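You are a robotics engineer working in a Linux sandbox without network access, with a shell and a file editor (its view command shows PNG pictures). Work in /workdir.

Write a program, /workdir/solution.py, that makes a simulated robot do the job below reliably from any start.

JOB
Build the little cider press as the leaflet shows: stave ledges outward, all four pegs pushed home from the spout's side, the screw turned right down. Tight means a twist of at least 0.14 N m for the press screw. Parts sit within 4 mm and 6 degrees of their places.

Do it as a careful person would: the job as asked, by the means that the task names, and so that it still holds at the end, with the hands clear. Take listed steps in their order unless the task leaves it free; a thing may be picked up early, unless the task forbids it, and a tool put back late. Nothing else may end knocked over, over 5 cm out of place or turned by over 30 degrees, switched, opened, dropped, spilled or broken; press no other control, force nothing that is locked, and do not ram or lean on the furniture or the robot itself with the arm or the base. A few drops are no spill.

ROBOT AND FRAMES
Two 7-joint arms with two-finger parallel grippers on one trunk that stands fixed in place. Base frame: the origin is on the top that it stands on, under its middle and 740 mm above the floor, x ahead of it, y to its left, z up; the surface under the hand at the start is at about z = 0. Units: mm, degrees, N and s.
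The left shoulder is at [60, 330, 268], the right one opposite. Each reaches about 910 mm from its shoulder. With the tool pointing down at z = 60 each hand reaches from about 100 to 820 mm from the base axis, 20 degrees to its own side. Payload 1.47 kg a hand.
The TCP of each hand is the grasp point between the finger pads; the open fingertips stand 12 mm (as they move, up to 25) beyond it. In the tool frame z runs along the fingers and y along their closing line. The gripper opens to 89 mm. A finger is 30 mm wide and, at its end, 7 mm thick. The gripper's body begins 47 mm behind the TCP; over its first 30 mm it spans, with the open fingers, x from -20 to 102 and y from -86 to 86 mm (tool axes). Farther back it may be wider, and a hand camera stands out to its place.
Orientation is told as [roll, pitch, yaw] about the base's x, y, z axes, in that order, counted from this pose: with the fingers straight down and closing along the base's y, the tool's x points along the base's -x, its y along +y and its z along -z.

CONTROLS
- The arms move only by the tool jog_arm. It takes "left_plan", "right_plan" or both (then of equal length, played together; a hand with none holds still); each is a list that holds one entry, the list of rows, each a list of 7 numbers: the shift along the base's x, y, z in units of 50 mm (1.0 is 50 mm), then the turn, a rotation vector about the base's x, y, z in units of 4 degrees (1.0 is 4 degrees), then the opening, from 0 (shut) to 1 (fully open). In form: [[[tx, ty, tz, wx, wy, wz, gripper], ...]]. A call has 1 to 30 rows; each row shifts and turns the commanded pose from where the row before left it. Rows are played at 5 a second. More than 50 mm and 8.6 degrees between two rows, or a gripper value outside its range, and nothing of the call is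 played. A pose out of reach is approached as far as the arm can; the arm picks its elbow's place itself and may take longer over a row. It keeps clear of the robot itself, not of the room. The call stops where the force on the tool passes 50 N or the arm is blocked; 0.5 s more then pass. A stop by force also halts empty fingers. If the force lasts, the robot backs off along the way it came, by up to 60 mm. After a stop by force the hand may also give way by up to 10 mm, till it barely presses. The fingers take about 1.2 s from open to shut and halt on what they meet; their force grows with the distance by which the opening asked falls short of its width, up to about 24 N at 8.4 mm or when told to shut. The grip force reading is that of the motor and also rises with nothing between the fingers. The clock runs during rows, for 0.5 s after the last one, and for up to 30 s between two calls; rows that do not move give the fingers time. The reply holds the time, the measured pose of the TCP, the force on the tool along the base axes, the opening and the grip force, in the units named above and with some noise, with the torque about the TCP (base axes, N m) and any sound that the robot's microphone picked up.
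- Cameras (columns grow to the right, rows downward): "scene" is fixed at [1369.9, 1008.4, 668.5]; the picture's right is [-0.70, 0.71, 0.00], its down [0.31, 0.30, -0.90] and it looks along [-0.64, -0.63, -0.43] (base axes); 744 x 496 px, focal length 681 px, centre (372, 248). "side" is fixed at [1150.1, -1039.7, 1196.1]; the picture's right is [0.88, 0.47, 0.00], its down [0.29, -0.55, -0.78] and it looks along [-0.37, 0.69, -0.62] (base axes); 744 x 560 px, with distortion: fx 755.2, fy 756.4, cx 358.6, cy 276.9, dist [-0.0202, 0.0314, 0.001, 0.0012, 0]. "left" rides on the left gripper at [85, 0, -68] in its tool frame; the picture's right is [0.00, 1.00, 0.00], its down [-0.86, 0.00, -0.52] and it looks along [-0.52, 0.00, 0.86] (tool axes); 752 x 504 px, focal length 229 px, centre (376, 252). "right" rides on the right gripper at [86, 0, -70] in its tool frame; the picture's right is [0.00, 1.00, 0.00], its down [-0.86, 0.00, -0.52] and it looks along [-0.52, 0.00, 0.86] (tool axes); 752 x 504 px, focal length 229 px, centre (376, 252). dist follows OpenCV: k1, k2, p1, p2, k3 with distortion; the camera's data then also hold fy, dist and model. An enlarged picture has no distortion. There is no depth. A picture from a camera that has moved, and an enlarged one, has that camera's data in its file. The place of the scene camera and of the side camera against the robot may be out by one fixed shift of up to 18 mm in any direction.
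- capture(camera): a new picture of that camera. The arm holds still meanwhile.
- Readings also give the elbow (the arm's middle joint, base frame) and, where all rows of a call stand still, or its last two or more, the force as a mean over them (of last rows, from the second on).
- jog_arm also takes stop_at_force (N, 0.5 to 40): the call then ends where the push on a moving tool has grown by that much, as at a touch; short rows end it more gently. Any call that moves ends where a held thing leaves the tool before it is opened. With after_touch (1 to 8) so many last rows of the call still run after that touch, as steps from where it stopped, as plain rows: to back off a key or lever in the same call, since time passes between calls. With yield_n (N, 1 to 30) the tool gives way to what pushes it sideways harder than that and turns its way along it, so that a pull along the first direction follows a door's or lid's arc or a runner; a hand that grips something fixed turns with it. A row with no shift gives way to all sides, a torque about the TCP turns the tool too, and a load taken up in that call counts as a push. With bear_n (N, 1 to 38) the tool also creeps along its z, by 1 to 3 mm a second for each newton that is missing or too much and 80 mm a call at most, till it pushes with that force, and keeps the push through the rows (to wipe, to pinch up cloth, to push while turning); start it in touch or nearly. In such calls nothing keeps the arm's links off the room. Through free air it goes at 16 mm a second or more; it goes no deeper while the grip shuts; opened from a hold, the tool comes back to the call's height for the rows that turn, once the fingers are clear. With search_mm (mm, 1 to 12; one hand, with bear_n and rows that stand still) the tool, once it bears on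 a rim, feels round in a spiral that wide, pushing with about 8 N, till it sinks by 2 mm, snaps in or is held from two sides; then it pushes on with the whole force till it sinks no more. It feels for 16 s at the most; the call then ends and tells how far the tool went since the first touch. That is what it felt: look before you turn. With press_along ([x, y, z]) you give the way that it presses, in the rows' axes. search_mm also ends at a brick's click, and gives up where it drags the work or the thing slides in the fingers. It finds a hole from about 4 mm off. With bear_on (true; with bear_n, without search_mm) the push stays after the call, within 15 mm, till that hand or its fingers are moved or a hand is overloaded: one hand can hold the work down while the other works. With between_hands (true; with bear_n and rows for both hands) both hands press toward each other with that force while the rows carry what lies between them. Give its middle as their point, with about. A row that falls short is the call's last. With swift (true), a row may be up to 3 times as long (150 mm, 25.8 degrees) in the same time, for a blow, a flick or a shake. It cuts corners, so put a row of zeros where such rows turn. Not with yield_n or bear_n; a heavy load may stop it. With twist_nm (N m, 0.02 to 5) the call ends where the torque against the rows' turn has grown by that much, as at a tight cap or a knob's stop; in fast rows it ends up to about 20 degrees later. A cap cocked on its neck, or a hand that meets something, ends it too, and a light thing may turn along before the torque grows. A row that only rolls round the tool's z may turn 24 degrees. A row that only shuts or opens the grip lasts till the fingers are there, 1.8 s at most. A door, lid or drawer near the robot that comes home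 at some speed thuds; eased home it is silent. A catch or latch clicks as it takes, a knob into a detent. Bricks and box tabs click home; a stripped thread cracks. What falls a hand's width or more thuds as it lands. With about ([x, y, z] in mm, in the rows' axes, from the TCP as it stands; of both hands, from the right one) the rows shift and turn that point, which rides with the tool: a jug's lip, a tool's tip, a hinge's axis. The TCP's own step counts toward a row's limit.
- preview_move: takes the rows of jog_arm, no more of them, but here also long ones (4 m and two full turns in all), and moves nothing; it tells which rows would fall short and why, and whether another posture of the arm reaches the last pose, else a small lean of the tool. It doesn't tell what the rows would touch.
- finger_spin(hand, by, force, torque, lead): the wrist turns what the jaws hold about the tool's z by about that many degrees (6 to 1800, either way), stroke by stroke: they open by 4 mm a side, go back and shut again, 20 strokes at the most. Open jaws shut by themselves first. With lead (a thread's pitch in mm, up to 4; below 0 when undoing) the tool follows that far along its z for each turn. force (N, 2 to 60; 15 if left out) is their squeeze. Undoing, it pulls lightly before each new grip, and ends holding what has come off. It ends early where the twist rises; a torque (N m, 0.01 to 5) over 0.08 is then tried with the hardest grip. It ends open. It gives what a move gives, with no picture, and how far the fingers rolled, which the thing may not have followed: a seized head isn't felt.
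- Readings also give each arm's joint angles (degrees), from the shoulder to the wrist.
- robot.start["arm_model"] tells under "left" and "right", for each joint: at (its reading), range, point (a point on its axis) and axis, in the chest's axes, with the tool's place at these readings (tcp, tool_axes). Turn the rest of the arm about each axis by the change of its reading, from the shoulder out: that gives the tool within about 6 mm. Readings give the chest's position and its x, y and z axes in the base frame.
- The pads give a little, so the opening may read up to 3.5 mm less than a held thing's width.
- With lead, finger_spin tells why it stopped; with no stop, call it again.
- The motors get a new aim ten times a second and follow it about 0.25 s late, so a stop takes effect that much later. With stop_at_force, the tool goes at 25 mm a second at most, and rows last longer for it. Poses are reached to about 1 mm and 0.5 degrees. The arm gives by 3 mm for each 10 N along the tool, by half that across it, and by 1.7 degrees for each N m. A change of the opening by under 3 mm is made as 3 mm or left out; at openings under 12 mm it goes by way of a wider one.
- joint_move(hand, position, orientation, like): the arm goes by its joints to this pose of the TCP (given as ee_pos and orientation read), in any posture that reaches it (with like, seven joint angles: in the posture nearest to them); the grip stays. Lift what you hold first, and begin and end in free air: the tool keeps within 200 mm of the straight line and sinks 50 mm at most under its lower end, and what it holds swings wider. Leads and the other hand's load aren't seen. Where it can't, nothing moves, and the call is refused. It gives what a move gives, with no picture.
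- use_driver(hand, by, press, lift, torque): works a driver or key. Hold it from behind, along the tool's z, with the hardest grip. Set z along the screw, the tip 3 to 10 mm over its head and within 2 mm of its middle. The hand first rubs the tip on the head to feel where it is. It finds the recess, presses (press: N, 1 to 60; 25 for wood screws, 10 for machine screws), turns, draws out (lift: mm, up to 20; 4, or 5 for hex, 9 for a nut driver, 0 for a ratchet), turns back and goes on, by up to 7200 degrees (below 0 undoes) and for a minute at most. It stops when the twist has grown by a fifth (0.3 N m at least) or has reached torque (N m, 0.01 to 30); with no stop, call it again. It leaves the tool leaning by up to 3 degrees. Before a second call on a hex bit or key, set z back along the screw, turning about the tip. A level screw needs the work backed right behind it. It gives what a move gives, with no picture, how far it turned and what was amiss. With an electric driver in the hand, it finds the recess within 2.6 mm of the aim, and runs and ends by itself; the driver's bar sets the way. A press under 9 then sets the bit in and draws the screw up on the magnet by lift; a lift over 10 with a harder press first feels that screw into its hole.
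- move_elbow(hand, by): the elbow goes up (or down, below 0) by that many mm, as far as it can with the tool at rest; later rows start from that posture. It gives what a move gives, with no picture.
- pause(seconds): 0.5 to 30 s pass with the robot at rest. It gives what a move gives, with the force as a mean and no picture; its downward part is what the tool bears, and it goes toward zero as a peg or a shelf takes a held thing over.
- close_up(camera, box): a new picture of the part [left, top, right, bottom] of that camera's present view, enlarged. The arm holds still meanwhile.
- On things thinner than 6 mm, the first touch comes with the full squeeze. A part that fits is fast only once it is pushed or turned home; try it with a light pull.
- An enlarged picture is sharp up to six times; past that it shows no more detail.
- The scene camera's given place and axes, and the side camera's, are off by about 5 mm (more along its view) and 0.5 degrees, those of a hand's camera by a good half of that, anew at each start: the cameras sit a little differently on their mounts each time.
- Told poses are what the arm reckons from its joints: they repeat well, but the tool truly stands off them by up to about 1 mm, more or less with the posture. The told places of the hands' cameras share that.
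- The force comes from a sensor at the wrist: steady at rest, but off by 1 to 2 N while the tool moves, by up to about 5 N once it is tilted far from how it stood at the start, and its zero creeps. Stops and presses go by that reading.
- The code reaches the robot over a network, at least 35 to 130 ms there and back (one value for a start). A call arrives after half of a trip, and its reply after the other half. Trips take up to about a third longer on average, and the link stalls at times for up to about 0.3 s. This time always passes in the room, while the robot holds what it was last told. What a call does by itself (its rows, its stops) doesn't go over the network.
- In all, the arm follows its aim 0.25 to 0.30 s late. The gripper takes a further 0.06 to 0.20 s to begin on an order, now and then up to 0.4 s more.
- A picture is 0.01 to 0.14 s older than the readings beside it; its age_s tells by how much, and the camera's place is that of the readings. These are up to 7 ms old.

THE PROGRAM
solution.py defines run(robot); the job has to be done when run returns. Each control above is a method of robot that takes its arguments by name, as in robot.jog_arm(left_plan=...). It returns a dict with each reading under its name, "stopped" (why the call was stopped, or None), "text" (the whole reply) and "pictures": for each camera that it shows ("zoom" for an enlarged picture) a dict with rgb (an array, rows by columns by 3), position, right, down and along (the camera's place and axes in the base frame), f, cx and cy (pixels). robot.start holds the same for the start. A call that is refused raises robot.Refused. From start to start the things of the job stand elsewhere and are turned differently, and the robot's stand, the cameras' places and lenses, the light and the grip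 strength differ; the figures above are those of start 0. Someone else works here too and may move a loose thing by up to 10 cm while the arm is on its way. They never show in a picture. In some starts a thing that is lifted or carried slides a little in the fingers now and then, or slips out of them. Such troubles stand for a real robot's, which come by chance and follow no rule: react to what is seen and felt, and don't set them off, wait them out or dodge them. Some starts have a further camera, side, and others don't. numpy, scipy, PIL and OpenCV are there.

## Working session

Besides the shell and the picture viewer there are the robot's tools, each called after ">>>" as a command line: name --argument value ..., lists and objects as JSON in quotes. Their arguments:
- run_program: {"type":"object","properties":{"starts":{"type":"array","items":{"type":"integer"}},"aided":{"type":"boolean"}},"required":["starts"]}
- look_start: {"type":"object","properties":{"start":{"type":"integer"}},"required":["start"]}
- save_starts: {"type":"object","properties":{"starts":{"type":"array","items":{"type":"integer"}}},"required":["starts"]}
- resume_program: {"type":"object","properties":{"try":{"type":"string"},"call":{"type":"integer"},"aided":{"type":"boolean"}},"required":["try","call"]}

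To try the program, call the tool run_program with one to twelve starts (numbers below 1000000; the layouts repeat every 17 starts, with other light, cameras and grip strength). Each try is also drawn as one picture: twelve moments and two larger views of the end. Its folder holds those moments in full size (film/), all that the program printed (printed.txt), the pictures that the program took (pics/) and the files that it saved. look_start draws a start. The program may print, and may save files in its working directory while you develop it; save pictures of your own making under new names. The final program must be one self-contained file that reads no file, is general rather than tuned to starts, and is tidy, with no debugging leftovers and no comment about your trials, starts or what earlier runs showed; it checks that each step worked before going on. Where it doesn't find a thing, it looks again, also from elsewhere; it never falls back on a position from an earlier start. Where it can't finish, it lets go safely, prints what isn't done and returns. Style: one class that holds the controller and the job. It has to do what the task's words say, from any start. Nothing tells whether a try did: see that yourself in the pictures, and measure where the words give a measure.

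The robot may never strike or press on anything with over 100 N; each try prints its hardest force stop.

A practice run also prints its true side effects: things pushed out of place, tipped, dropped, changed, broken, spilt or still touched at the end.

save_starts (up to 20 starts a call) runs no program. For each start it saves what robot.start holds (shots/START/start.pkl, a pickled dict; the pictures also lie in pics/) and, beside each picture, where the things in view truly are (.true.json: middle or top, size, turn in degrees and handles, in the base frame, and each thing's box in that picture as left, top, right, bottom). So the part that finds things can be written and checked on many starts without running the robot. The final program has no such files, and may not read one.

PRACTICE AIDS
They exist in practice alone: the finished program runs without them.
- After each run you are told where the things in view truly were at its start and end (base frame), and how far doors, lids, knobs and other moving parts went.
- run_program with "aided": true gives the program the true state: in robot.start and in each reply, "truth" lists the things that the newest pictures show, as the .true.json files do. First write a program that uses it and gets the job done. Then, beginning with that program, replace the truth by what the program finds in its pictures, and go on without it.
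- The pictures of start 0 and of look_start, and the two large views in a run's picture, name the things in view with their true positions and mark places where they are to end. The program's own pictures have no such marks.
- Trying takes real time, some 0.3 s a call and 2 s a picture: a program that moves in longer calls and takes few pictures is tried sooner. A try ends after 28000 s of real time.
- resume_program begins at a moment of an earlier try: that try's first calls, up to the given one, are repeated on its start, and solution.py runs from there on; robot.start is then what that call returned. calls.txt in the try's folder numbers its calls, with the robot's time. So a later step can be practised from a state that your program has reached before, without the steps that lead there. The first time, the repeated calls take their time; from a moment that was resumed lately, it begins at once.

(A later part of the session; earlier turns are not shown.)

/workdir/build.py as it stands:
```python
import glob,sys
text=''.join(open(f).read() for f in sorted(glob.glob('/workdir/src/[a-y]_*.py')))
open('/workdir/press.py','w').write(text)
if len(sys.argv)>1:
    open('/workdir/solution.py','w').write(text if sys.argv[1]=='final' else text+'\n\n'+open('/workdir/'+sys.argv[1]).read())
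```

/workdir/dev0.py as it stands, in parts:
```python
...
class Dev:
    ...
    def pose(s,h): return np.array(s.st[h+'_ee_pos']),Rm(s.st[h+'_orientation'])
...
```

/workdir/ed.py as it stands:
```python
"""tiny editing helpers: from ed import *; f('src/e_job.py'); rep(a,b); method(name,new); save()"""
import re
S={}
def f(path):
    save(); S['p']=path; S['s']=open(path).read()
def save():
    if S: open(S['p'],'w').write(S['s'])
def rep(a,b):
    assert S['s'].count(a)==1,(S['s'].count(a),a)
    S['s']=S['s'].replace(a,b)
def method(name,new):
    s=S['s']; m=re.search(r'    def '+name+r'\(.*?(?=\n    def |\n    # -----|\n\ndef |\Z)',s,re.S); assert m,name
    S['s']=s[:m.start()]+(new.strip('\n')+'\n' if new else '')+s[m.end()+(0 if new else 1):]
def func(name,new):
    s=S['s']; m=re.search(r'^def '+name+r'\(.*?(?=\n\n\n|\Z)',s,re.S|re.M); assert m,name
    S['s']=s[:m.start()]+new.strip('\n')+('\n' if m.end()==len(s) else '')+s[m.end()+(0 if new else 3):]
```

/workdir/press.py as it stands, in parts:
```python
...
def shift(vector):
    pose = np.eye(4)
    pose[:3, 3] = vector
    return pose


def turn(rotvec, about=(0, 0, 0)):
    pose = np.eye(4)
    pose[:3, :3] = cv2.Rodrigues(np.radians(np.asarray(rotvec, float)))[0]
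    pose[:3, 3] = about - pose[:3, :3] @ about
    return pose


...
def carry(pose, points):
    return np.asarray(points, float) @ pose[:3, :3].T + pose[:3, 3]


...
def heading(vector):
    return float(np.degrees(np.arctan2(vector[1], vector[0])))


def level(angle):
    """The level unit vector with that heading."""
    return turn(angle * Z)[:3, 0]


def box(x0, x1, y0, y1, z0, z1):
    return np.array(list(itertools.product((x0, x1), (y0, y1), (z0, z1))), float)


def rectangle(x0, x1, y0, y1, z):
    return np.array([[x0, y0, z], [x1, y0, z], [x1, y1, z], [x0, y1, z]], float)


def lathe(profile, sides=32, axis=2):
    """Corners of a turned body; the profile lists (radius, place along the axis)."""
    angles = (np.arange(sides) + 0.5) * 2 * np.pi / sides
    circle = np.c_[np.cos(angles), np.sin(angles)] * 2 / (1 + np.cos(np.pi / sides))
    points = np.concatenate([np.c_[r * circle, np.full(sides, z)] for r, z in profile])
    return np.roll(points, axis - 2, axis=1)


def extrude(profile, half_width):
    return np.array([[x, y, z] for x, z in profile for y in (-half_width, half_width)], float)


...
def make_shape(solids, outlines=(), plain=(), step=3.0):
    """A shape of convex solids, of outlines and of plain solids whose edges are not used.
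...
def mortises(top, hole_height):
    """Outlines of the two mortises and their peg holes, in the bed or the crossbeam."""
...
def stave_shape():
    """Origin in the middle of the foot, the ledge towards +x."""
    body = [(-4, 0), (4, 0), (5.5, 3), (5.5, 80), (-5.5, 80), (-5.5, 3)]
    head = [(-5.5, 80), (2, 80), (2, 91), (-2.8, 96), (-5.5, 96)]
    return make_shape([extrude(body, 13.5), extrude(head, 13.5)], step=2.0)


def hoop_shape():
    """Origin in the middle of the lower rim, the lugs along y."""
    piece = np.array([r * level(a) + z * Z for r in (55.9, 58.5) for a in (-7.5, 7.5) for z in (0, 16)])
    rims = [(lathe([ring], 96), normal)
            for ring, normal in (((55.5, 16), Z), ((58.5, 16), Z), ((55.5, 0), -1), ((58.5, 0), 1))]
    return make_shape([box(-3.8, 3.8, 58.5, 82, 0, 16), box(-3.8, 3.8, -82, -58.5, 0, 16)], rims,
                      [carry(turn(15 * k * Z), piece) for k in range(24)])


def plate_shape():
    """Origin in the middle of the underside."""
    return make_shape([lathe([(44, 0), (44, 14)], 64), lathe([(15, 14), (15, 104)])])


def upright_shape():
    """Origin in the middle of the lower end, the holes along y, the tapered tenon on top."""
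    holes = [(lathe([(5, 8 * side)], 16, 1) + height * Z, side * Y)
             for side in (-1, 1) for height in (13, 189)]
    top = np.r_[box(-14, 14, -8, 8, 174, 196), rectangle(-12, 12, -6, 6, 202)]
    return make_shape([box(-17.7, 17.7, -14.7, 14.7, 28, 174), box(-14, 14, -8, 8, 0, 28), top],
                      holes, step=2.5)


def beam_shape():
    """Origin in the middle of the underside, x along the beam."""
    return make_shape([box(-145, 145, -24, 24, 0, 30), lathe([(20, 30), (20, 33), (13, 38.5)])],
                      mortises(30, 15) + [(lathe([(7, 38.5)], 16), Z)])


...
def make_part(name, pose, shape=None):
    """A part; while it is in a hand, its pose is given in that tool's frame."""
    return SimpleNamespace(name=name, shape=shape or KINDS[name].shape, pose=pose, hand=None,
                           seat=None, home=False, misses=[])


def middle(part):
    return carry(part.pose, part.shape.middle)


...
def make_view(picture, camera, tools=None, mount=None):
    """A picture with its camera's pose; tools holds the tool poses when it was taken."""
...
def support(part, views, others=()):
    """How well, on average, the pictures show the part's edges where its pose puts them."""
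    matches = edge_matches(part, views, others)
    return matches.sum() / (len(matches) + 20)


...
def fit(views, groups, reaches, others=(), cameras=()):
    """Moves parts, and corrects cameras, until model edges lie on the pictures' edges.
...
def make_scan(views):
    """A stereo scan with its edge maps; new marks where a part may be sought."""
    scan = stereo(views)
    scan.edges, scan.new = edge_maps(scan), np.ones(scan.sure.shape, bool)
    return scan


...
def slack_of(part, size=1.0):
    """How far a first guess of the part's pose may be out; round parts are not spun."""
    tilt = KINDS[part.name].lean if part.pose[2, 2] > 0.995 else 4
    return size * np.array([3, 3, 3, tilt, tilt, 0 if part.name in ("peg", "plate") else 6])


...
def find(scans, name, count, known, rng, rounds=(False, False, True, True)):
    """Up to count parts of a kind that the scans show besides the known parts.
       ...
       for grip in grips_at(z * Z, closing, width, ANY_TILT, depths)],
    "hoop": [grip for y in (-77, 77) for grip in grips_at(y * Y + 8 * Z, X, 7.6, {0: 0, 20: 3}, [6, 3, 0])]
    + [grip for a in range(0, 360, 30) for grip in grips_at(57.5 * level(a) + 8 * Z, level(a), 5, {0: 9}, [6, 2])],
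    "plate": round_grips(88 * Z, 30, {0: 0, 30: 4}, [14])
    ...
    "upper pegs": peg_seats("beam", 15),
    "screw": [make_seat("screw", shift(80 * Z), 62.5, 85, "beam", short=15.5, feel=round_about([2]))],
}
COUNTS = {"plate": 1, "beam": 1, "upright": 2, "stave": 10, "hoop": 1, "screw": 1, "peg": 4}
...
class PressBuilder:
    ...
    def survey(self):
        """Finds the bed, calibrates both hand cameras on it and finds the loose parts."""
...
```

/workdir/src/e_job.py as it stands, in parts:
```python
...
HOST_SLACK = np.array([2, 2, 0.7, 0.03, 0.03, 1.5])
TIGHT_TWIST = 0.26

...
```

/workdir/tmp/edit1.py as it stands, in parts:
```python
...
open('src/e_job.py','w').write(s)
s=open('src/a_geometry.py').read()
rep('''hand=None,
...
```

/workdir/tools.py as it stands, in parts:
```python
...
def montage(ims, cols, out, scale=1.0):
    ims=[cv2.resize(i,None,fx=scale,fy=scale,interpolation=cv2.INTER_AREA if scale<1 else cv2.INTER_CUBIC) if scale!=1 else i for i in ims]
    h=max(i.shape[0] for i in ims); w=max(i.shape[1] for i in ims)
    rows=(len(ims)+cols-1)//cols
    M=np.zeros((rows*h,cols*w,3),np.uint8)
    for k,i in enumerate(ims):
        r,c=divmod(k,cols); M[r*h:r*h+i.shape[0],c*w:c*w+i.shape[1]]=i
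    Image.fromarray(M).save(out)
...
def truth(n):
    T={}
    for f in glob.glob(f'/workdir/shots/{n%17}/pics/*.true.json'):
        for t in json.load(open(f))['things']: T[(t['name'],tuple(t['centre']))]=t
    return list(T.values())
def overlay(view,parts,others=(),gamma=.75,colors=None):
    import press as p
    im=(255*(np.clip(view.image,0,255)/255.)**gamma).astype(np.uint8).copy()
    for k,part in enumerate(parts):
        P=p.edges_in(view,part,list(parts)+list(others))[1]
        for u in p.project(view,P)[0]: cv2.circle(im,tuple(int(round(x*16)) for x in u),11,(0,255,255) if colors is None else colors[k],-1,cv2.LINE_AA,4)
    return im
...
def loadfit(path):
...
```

>>> resume_program --try "023_start68" --call 536

```text
start 68: the program ran to its end; ended at 1161 s after 107 calls; force stops 0; side effects: none; picture: runs/025_start68/film.png
truly, at the start (base frame, mm): press bed middle [485.0, 190.0, 36.0], turned 101.0 degrees; basket stave middle [603.0, -235.0, 58.0], turned -2.0 degrees; basket stave middle [606.0, -185.0, 58.0], turned -2.0 degrees; basket stave middle [608.0, -135.0, 58.0], turned -2.0 degrees; basket stave middle [610.0, -85.0, 58.0], turned -2.0 degrees; basket stave middle [612.0, -35.0, 58.0], turned -2.0 degrees; basket stave middle [532.0, -232.0, 58.0], turned -2.0 degrees; basket stave middle [534.0, -182.0, 58.0], turned -2.0 degrees; basket stave middle [536.0, -132.0, 58.0], turned -2.0 degrees; basket stave middle [538.0, -82.0, 58.0], turned -2.0 degrees; basket stave middle [540.0, -32.0, 58.0], turned -2.0 degrees; iron hoop middle [426.0, -182.0, 18.0], turned 88.0 degrees; pressing plate middle [447.0, 497.0, 62.0], turned -97.0 degrees; oak upright middle [292.0, 432.0, 101.0], turned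 50.0 degrees; oak upright middle [327.0, 529.0, 101.0], turned 159.0 degrees; dark peg middle [666.0, 362.0, 6.0], turned -127.0 degrees
truly, at the end (base frame, mm): press bed middle [485.0, 190.0, 36.0], turned 101.0 degrees; basket stave middle [423.0, 195.0, 102.0], turned 173.0 degrees; basket stave middle [452.0, 142.0, 102.0], turned -115.0 degrees; basket stave middle [429.0, 164.0, 102.0], turned -151.0 degrees; basket stave middle [519.0, 213.0, 102.0], turned 29.0 degrees; basket stave middle [525.0, 182.0, 102.0], turned -7.0 degrees; basket stave middle [512.0, 153.0, 102.0], turned -43.0 degrees; basket stave middle [483.0, 138.0, 102.0], turned -79.0 degrees; basket stave middle [464.0, 239.0, 102.0], turned 101.0 degrees; basket stave middle [496.0, 235.0, 102.0], turned 65.0 degrees; basket stave middle [437.0, 224.0, 102.0], turned 137.0 degrees; iron hoop middle [475.0, 189.0, 142.0], turned 100.0 degrees; pressing plate middle [474.0, 188.0, 120.0], turned -67.0 degrees; oak upright middle [452.0, 304.0, 123.0], turned 101.0 degrees; oak upright middle [496.0, 72.0, 123.0], turned 101.0 degrees; dark peg middle [460.0, 305.0, 210.0], turned 95.0 degrees
placed 20 real 193
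```

```bash
cd /workdir && ./lg 025 618 700 200 | grep -v joint | tail -30
```

```text
619 l 1120.8 [473.9,188.1,323.8] [-0.2,0.4,-94.6] F [0.25,-0.51,-0.81] T [0.09,0.09,0.04] g 39.6 
# fit sits screw [-0.32 -1.04 0.43 -0.06 -0.5 -0.01] s0.64
# sits True off [ 0. 0. 2.48 0. 0. 179.73]
621 l 1122.2 [472.9,188.8,319.2] [0.2,0.0,-94.6] F [0.14,-0.67,-0.49] T [0.08,0.02,0.04] g 39.6 
622 l 1124.6 [472.9,188.4,283.8] [0.1,0.0,-94.6] F [0.27,-1.08,-0.3] T [0.17,0.05,0.04] g 39.6 
623 l 1126.5 [473.0,188.3,283.9] [0.2,0.0,-94.6] F [0.66,-1.17,-0.14] T [0.14,0.03,0.05] g 23.2 
624 l 1133.1 [473.0,188.6,282.4] [-0.3,0.0,99.1] F [-0.3,-0.8,0.2] T [0.18,0.01,-0.14] g 23.2 ['row 29: the torque grew by the amount asked; the commanded pose is now the measured one']
625 l 1134.7 [472.9,188.6,282.3] [-0.2,0.0,99.4] F [0.21,-0.77,-0.52] T [0.15,0.1,0.03] g 39.6 
626 l 1136.7 [472.7,188.9,332.3] [-0.2,0.0,99.4] F [0.02,-0.38,-0.56] T [0.05,0.05,0.03] g 39.6 
628 l 1142.3 [473.0,188.5,322.2] [0.6,0.2,-80.8] F [0.13,-0.91,-0.46] T [0.14,0.06,0.04] g 39.6 
# fit sits screw [ 0.41 0.47 -0.05 0.55 -0.05 0.11] s0.61
# sits True off [ 0. 0. 0.93 -0. 0. 13.55]
630 l 1143.7 [473.0,188.2,317.8] [0.1,0.0,-80.8] F [0.36,-0.64,-0.25] T [0.06,0.11,0.03] g 39.6 
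631 l 1146.1 [472.9,188.4,282.5] [0.1,0.0,-80.8] F [0.13,-0.71,-0.19] T [0.12,0.04,0.04] g 39.6 
632 l 1148.0 [473.0,188.4,282.7] [0.1,0.0,-80.8] F [0.45,-0.72,0.0] T [0.12,0.01,0.04] g 23.2 
633 l 1149.3 [473.0,188.4,282.7] [0.2,0.0,-82.4] F [-0.19,-0.76,-0.1] T [0.13,-0.01,0.21] g 23.2 
634 l 1150.5 [473.0,188.5,282.7] [0.1,0.0,-84.2] F [0.08,-0.72,-0.24] T [0.09,0.07,0.22] g 23.2 
635 l 1151.7 [473.0,188.4,282.8] [0.1,0.0,-86.2] F [-0.04,-0.79,-0.26] T [0.09,0.01,0.23] g 23.2 
636 l 1153.0 [473.0,188.4,282.8] [0.1,0.0,-88.2] F [0.1,-0.93,-0.15] T [0.14,0.09,0.26] g 23.2 
637 l 1154.2 [473.0,188.4,282.8] [0.1,0.0,-90.1] F [-0.1,-0.81,-0.13] T [0.05,0.01,0.25] g 23.2 
638 l 1155.4 [473.0,188.5,282.9] [0.1,0.0,-92.3] F [0.05,-0.55,-0.51] T [0.03,0.04,0.25] g 23.2 
639 l 1156.6 [473.0,188.5,282.9] [0.1,-0.1,-94.2] F [0.16,-0.51,-0.27] T [0.0,0.06,0.26] g 23.2 
640 l 1157.8 [473.0,188.6,283.0] [0.1,-0.1,-96.3] F [-0.02,-0.65,-0.29] T [0.11,-0.02,0.31] g 23.2 
641 l 1159.4 [472.9,188.5,282.7] [0.1,-0.1,-96.8] F [0.11,-0.53,-0.23] T [0.12,0.09,0.03] g 39.6 
642 l 1161.2 [472.5,188.7,332.7] [0.1,-0.1,-96.8] F [0.06,-0.27,-0.07] T [0.03,0.04,0.03] g 39.6 
# fit sits screw [-0.24 0.09 -0.34 -0.04 -0.09 1.46] s0.64
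# sits True off [ 0. 0. 0.89 -0. 0. -0.5 ]
#state 643 ['peg']
#state 643 end
```

```bash
cd /workdir && sed -i 's/TIGHT_TWIST = 0.26/TIGHT_TWIST = 0.28/' src/e_job.py; ./p build.py; grep -h "fit inspect\|fit sits" runs/01[5-8]*/log.txt | awk '{print $3,$4,$NF}' | sort | uniq -c | awk '{k=$2" "$3; a[k]=a[k]" "$4} END{for(k in a) print k,a[k]}' | cut -c1-200; ls runs/016*/ | grep "inspect\|sits" | tr '\n' ' '; ls runs/017*/ | grep "inspect\|sits" | tr '\n' ' '; cat tmp/ev.py
```

```text
sits peg  s0.28 s0.58 s0.61
inspect upright  s0.64 s0.65
inspect plate  s0.67
sits upright  s0.67 s0.73
inspect peg  s0.30 s0.38 s0.39 s0.40 s0.45 s0.68 s0.69 s0.71 s0.73 s0.75
inspect hoop  s0.63
inspect stave  s0.58 s0.60 s0.61 s0.63
fit0151_inspect.pkl fit0172_inspect.pkl fit0195_inspect.pkl fit0215_inspect.pkl fit0236_inspect.pkl fit0257_inspect.pkl fit0278_inspect.pkl fit0299_inspect.pkl fit0320_inspect.pkl fit0341_inspect.pkl from tools import *; import time,sys
from press import *
def eul(T): return np.round(T[:3,3],1).tolist(),np.round(Rotation.from_matrix(T[:3,:3]).as_euler('ZYX',degrees=True),1).tolist()
def load(n):
    L=survey(n); V={}
    for l in L:
        T=shift(l['p']); T[:3,:3]=l['R']; v=make_view(l,l['cam'],{l['cam']:T}); v.gap=l['gap']; V.setdefault((l['cam'],l['tag']),[]).append(v)
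    return V
def scan_of(views):
    s=stereo(views); s.edges=edge_maps(s); return s
def calibrate(V,rng):
    s=scan_of(V['left','bed']); dz=level_scan(s)
    for v in V['left','bed']+V['left','cal']: v.pose=shift(dz*Z)@v.pose
    bed=find([s],'bed',1,[],rng)[0]
    bed.pose=shift([*bed.pose[:2,3],0])@turn(heading(bed.pose[:3,0])*Z)
    M={}
    for h,tags in(('left',('bed','cal')),('right',('mat','cal'))):
        W=[v for t in tags for v in V[h,t]][2:]
        m=inverse(W[0].told)@W[0].pose
        if h=='right':
            dz=level_scan(scan_of(V['right','mat'])); m=inverse(W[0].told)@shift(dz*Z)@W[0].told
        for v in W: v.pose=v.told@m
        b=make_part('bed',bed.pose)
        fit(W,[(b,[5,5,0,0,0,3])],(4,3,3,2,1.5,1,.7,.5,.4,.3),cameras=[(W,[3,3,3,.4,.4,.4])])
        M[h]=inverse(W[0].told)@W[0].pose; M[h+'bed']=b; M[h+'sup']=support(b,W)
        for (c,t),vs in V.items():
            if c==h:
                for v in vs: v.pose=v.told@M[h]
        if h=='left': bed=b
    return bed,M
if __name__=='__main__':
  for n in map(int,sys.argv[1:]):
    t=time.time(); V=load(n); rng=np.random.default_rng(0); bed,M=calibrate(V,rng)
    print(n,'bed',eul(bed.pose),'R-L',np.round(M['rightbed'].pose[:2,3]-bed.pose[:2,3],2),round(M['leftsup'],2),round(M['rightsup'],2),eul(M['left']),eul(M['right']))
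    SL=[scan_of(V['left',t]) for t in('far','near','bed')]; SR=[scan_of(V['right','mat'])]
    known=[bed]; T=truth(n)
    for name,c,S in(('plate',1,SL),('beam',1,SL),('upright',2,SL),('peg',4,SL),('stave',10,SR),('hoop',1,SR),('screw',1,SR)):
        t0=time.time(); F=find(S,name,c,known,rng); known+=F; out=[]
        for f in F:
            ts=[t for t in T if name in t['name']]; e=''
            if ts:
                tr=min(ts,key=lambda t:np.linalg.norm(middle(f)-t['centre'])); d=np.linalg.norm(middle(f)-tr['centre'])
                if name!='peg' or d<12: e=f'd{d:.1f}'
                if name=='upright': e+=f" t{angle_between(f.pose[:3,2],Z):.0f}/{tr['tilt']}"
                if name=='stave': e+=f"y{(heading(f.pose[:3,0])-tr['yaw']+180)%360-180:.0f}"
                if name=='hoop': e+=f"y{(heading(f.pose[:3,0])-tr['yaw']+90)%180-90:.0f}"
            out.append(f'{f.score:.1f}/{f.support:.2f} {e}')
        print('  ',name,len(F),f'{time.time()-t0:.0f}s',' | '.join(out))
    pickle.dump(([(p.name,p.pose) for p in known],M['left'],M['right']),open(f'tmp/found{n}.pkl','wb'))
    montage([overlay(s.view,known) for s in SL[:2]+SR],3,f'tmp/f{n}.png',.85)
```

```bash
cd /workdir && cat > tmp/shp.py <<'EOF'
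from tools import *
from press import *
import sys
def stave(q):
    body = [(-4, 0), (4, 0), (q['t'], 3), (q['t'], q['l']), (-q['t'], q['l']), (-q['t'], 3)]
    head = [(-q['t'], q['l']), (q['o'], q['l']), (q['o'], q['c']), (q['ct'], 96), (-q['t'], 96)]
    return make_shape([extrude(body, q['w']), extrude(head, q['w'])], step=2.0)
def hoop(q):
    piece = np.array([r * level(a) + z * Z for r in (q['ri']+.4, q['ro']) for a in (-7.5, 7.5) for z in (0, q['h'])])
    rims = [(lathe([ring], 96), normal) for ring, normal in (((q['ri'], q['h']), Z), ((q['ro'], q['h']), Z), ((q['ri'], 0), -1), ((q['ro'], 0), 1))]
    return make_shape([box(-q['w'], q['w'], q['ro'], q['L'], q['l0'], q['l1']), box(-q['w'], q['w'], -q['L'], -q['ro'], q['l0'], q['l1'])], rims,[carry(turn(15 * k * Z), piece) for k in range(24)])
def upright(q):
    holes = [(lathe([(q['r'], 8 * side)], 16, 1) + height * Z, side * Y) for side in (-1, 1) for height in (13, q['hz'])]
    top = np.r_[box(-q['a'], q['a'], -q['b'], q['b'], q['s'], q['tz']), rectangle(-q['a']+q['tp'], q['a']-q['tp'], -q['b']+q['tp'], q['b']-q['tp'], 202)]
    return make_shape([box(-q['A'], q['A'], -q['B'], q['B'], 28, q['s']), box(-q['a'], q['a'], -q['b'], q['b'], 0, 28), top],holes, step=2.5)
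def plate(q): return make_shape([lathe([(q['R'], 0), (q['R'], q['h']-q['c']-.01),(q['R']-q['c'], q['h'])], 64), lathe([(q['r'], q['h']), (q['r'], q['H']-q['d']-.01),(q['r']-q['d'], q['H'])])])
def beam(q): return make_shape([box(-q['L'], q['L'], -q['w'], q['w'], 0, q['h']), lathe([(q['R'], q['h']), (q['R'], q['z1']), (q['r'], q['z2'])])],mortises(q['h'], 15) + [(lathe([(q['b'], q['z2'])], 16), Z)])
J={'stave':(stave,dict(t=5.5,l=80,o=2,c=91,ct=-2.8,w=13.5),['016*/fit0151*','016*/fit0195*','016*/fit0236*','016*/fit0278*']),
'hoop':(hoop,dict(ri=56,ro=59.5,h=16,w=4,L=82,l0=0,l1=16),['017*/fit0299*']),
'upright':(upright,dict(r=5,hz=189,a=14,b=8,s=174,tz=196,tp=2,A=17.75,B=14.75),['018*/fit0341*','018*/fit0362*','018*/fit0356*']),
'plate':(plate,dict(R=44,h=14,c=0,r=15,H=104,d=0),['017*/fit0320*']),
'beam':(beam,dict(L=145,w=24,h=30,R=20,z1=33,r=13,z2=38.5,b=7),['022*/fit0439*','022*/fit0457*'])}
ims=[]
for name in sys.argv[1:]:
    fn,q,files=J[name]; F=[loadfit(f) for f in files]; assert all(P[0].name==name for V,P,O in F)
    def score(q,show=False):
        try: sh=fn(q)
        except Exception: return 0
        out=[]
        for V,P,O in F:
            p=P[0]; r=SimpleNamespace(**{**vars(p),'shape':sh})
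            fit(V,[([r],slack_of(r,.5))],(1,.7,.5,.4),O+P[1:]); out.append(support(r,V,O+P[1:]))
            if show: p.pose=r.pose; p.shape=sh
        return np.mean(out)
    best=score(q,True); print(name,round(best,3))
    for step in (1,.5,.25):
        for k in q:
            for d in (step,-step):
                while True:
                    t={**q,k:q[k]+d}; s=score(t)
                    if s>best+.002: q,best=t,s
                    else: break
        score(q,True)
    print(q,round(best,3)); V,P,O=F[0]; ims+=[overlay(v,P[:1],O,.6) for v in V[-1:]]
montage(ims,2,'tmp/m1.png',.9)
EOF
time ./p tmp/shp.py stave hoop upright plate beam 2>&1 | tail -12
```

```text
Traceback (most recent call last):
  File "/workdir/tmp/shp.py", line 25, in <module>
    fn,q,files=J[name]; F=[loadfit(f) for f in files]; assert all(P[0].name==name for V,P,O in F)
                           ~~~~~~~^^^
  File "/workdir/tools.py", line 32, in loadfit
    V,(P,O)=pickle.load(open(glob.glob('/workdir/runs/'+path)[0],'rb'))
                             ~~~~~~~~~~~~~~~~~~~~~~~~~~~~~~~~^^^
IndexError: list index out of range
real	0m0.770s
user	0m1.130s
sys	0m0.057s
```

```bash
cd /workdir && sed -i "s/'016\*\/fit0/'017*\/fit0/g" tmp/shp.py; time ./p tmp/shp.py stave hoop upright plate beam 2>&1 | tail -12
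```

```text
stave 0.613
{'t': 5.5, 'l': 80.25, 'o': 1.5, 'c': 90, 'ct': -1.5499999999999998, 'w': 13.25} 0.674
hoop 0.647
{'ri': 57, 'ro': 59.5, 'h': 17.5, 'w': 4, 'L': 82, 'l0': 0.25, 'l1': 16} 0.758
upright 0.674
{'r': 5, 'hz': 189, 'a': 14, 'b': 8, 's': 174, 'tz': 199, 'tp': 2, 'A': 17.75, 'B': 14.75} 0.692
plate 0.673
{'R': 44, 'h': 13.75, 'c': 0, 'r': 15, 'H': 104, 'd': 1} 0.7
beam 0.715
{'L': 145, 'w': 24, 'h': 30, 'R': 20, 'z1': 33, 'r': 14, 'z2': 40.0, 'b': 7} 0.745
real	0m19.873s
user	0m25.924s
sys	0m0.082s
```

View /workdir/tmp/m1.png

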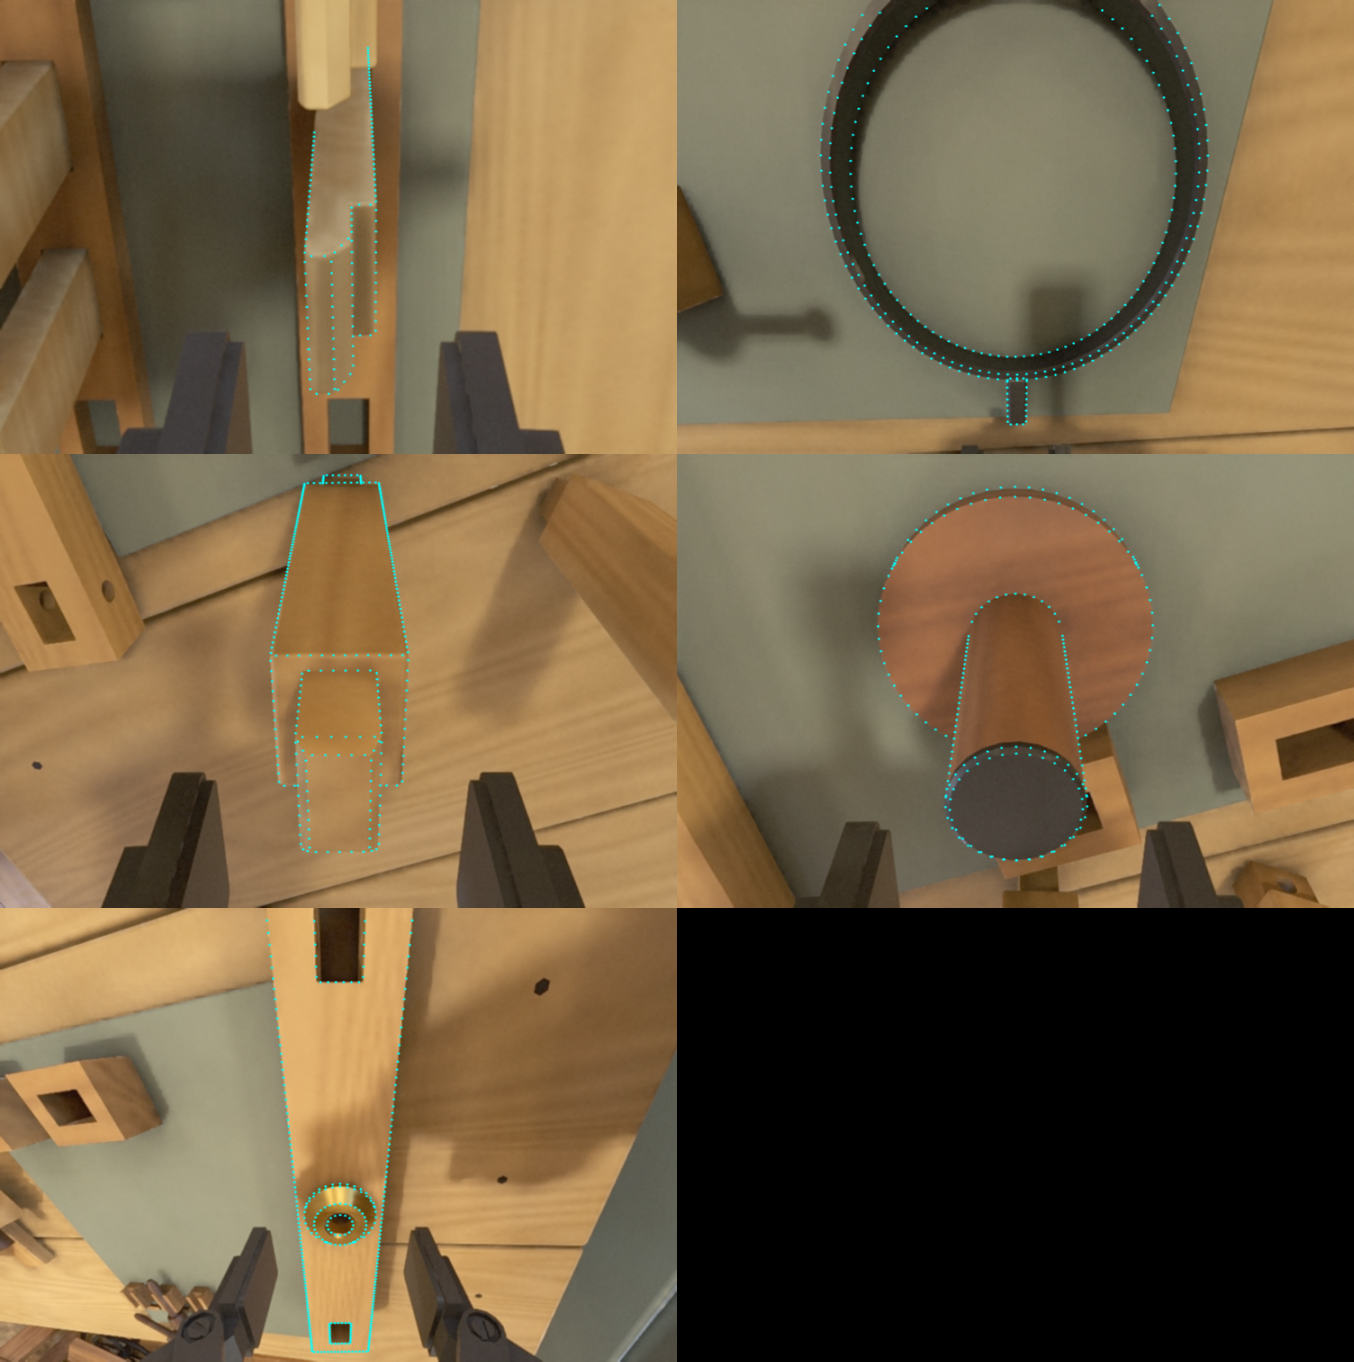

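```bash
cd /workdir && cat > tmp/edit2.py <<'EOF'
from ed import *
f('src/a_geometry.py')
rep("(2, 80), (2, 91), (-2.8, 96)","(1.6, 80), (1.6, 90), (-1.6, 96)")
rep("extrude(body, 13.5), extrude(head, 13.5)","extrude(body, 13.3), extrude(head, 13.3)")
rep("for r in (55.9, 58.5) for a","for r in (57.3, 59.4) for a")
rep("(((55.5, 16), Z), ((58.5, 16), Z), ((55.5, 0), -1), ((58.5, 0), 1))","(((56.5, 16), Z), ((59.5, 16), Z), ((56.5, 0), -1), ((59.5, 0), 1))")
rep("[box(-3.8, 3.8, 58.5, 82, 0, 16), box(-3.8, 3.8, -82, -58.5, 0, 16)]","[box(-4, 4, 59.5, 82, 0, 16), box(-4, 4, -82, -59.5, 0, 16)]")
rep("lathe([(15, 14), (15, 104)])","lathe([(15, 14), (15, 103), (14, 104)])")
rep("174, 196), rectangle","174, 198), rectangle")
rep("(20, 33), (13, 38.5)","(20, 33), (14, 40)")
rep("lathe([(7, 38.5)], 16)","lathe([(7, 40)], 16)")
f('src/d_arm.py')
rep("X, 7.6, {0: 0, 20: 3}","X, 8, {0: 0, 20: 3}")
rep("57.5 * level(a) + 8 * Z, level(a), 5,","58 * level(a) + 8 * Z, level(a), 4,")
f('src/e_job.py')
rep("62.5, 85,","64, 85,")
save()
EOF
./p tmp/edit2.py; ./p build.py; cat > tmp/ev.py <<'EOF'
from tools import *; import time,sys
from press import *
def eul(T): return np.round(T[:3,3],1).tolist(),np.round(Rotation.from_matrix(T[:3,:3]).as_euler('ZYX',degrees=True),1).tolist()
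def load(n):
    L=survey(n); V={}; _,ml,mr=pickle.load(open(f'tmp/found{n}.pkl','rb')); M={'left':ml,'right':mr}
    for l in L:
        T=shift(l['p']); T[:3,:3]=l['R']; v=make_view(l,l['cam'],{l['cam']:T},M[l['cam']]); V.setdefault((l['cam'],l['tag']),[]).append(v)
    return V,make_part('bed',_[0][1])
for n in map(int,sys.argv[1:]):
    t=time.time(); V,bed=load(n); rng=np.random.default_rng(0)
    S=[make_scan(V['left',t]) for t in('far','near','bed')]+[make_scan(V['right','mat'])]
    known=[bed]; T=truth(n); out=[]
    for name,c in COUNTS.items():
        F=find(S,name,c,known,rng); known+=F; o=[]
        for f in F:
            ts=[t for t in T if name in t['name']]; e=''
            if ts:
                tr=min(ts,key=lambda t:np.linalg.norm(middle(f)-t['centre'])); d=np.linalg.norm(middle(f)-tr['centre'])
                if name!='peg' and d>2.5: e=f'!d{d:.0f}'
                if name=='stave' and abs((heading(f.pose[:3,0])-tr['yaw']+180)%360-180)>4: e+='!yaw'
                if name=='hoop' and abs((heading(f.pose[:3,0])-tr['yaw']+90)%180-90)>4: e+='!yaw'
            o.append(f'{100*f.support:.0f}{e}')
        if name=='stave' and len(F)==10: o=[min(o)]+[x for x in o if '!' in x]
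        out.append(name[:2]+('' if len(F)==c else f'[{len(F)}]')+' '+','.join(o))
    print(n,f'{time.time()-t:.0f}s',*out,flush=True)
EOF
(./p tmp/ev.py 0 1 2 3 4 5 6 7 8 > tmp/ev1.txt 2>&1 &) ; ./p tmp/ev.py 9 10 11 12 13 14 15 16 > tmp/ev2.txt 2>&1; sleep 45; cat tmp/ev1.txt tmp/ev2.txt | cut -c1-200
```

```text
0 46s pl 51 be 58 up 48,51 st 45!d6,50!d3,54!d3,45!d6 ho 52 sc 47 pe 62,63,54,53
1 47s pl 57 be 65 up 57!d3,50!d3 st 47,52!d3,54!d6 ho 61 sc 54 pe 62,56,55,57
2 46s pl 54 be 66 up 52,51 st 44!d3,56!d3,50!d7,44!d3 ho 54 sc 49 pe 55,51,54,52
3 48s pl 57 be 66 up 52,51 st 48!d3,48!d3,52!d3 ho 44!d3 sc 42 pe 59,54,54,53
4 48s pl 59 be 72 up 67,57 st 30!d109!yaw,54!d3,54!d4,50!d3,30!d109!yaw ho 54 sc 55 pe 68,67,58,56
5 48s pl 60 be 69 up 54!d4,56 st 53!d3,57!d3,53!d3,54!d3,53!d3 ho 57!yaw sc 62 pe 71,57,54,56
6 60s pl 62 be 74 up 67,55 st 48,52!d3 ho 53 sc 51 pe 64,59,59,59
7 47s pl 56 be 66 up 50,47 st 52,56!d3 ho 57 sc 52 pe 55,51,49,48
8 44s pl 63 be 68 up 66,58 st 50,53!d3 ho 56 sc 53 pe 71,59,58,57
9 48s pl 61 be 72 up 55,42 st 49,56!d4,55!d3,52!d4,51!d3 ho 54 sc 52 pe 62,54,57,54
10 48s pl 64 be 74 up 65,57 st 43!d3,53!d3,53!d3,48!d3,43!d3,43!d3 ho 47 sc 50 pe 74,72,63,60
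11 47s pl 60!d4 be 72 up 60!d4,61!d4 st 46,49!yaw,50!d6,52!d3 ho 50!d3 sc 45 pe 62,61,59,55
12 47s pl 56 be 69 up 62,71 st 51,59!d3,55!d3,54!d3,53!d3 ho 58 sc 58 pe 66,58,57,58
13 48s pl 65 be 73 up 69,60 st 46,52!d3,53!d3,58!d3,53!d3,52!d3,52!d5,51!d3 ho 53 sc 53 pe 70,62,60,56
14 58s pl 49 be 65 up 59!d3,50 st 51,56!d3,52!d3 ho 58 sc 53 pe 51,50,51,46
15 49s pl 52 be 62 up 50!d3,52 st 52,54!d3,54!d6 ho 57 sc 55 pe 58,51,52,46
16 48s pl 58 be 69 up 61,54 st 52,54!d3,57!d3 ho 59 sc 55 pe 66,57,56,53
```

```bash
cd /workdir && ls && wc -l src/*
```

```text
__pycache__
ba.py
build.py
cfg.json
dev.py
dev0.py
dev1.py
devrun.py
ed.py
lg
m2.py
m3.py
m4.py
m5.py
m6.py
m7.py
m_bed.py
ost.py
p
pics
press.py
runs
shots
show.py
solution.py
src
start0
tmp
tools.py
vis0.py
  279 src/a_geometry.py
  218 src/b_vision.py
  216 src/c_finding.py
  190 src/d_arm.py
  746 src/e_job.py
 1649 total
```

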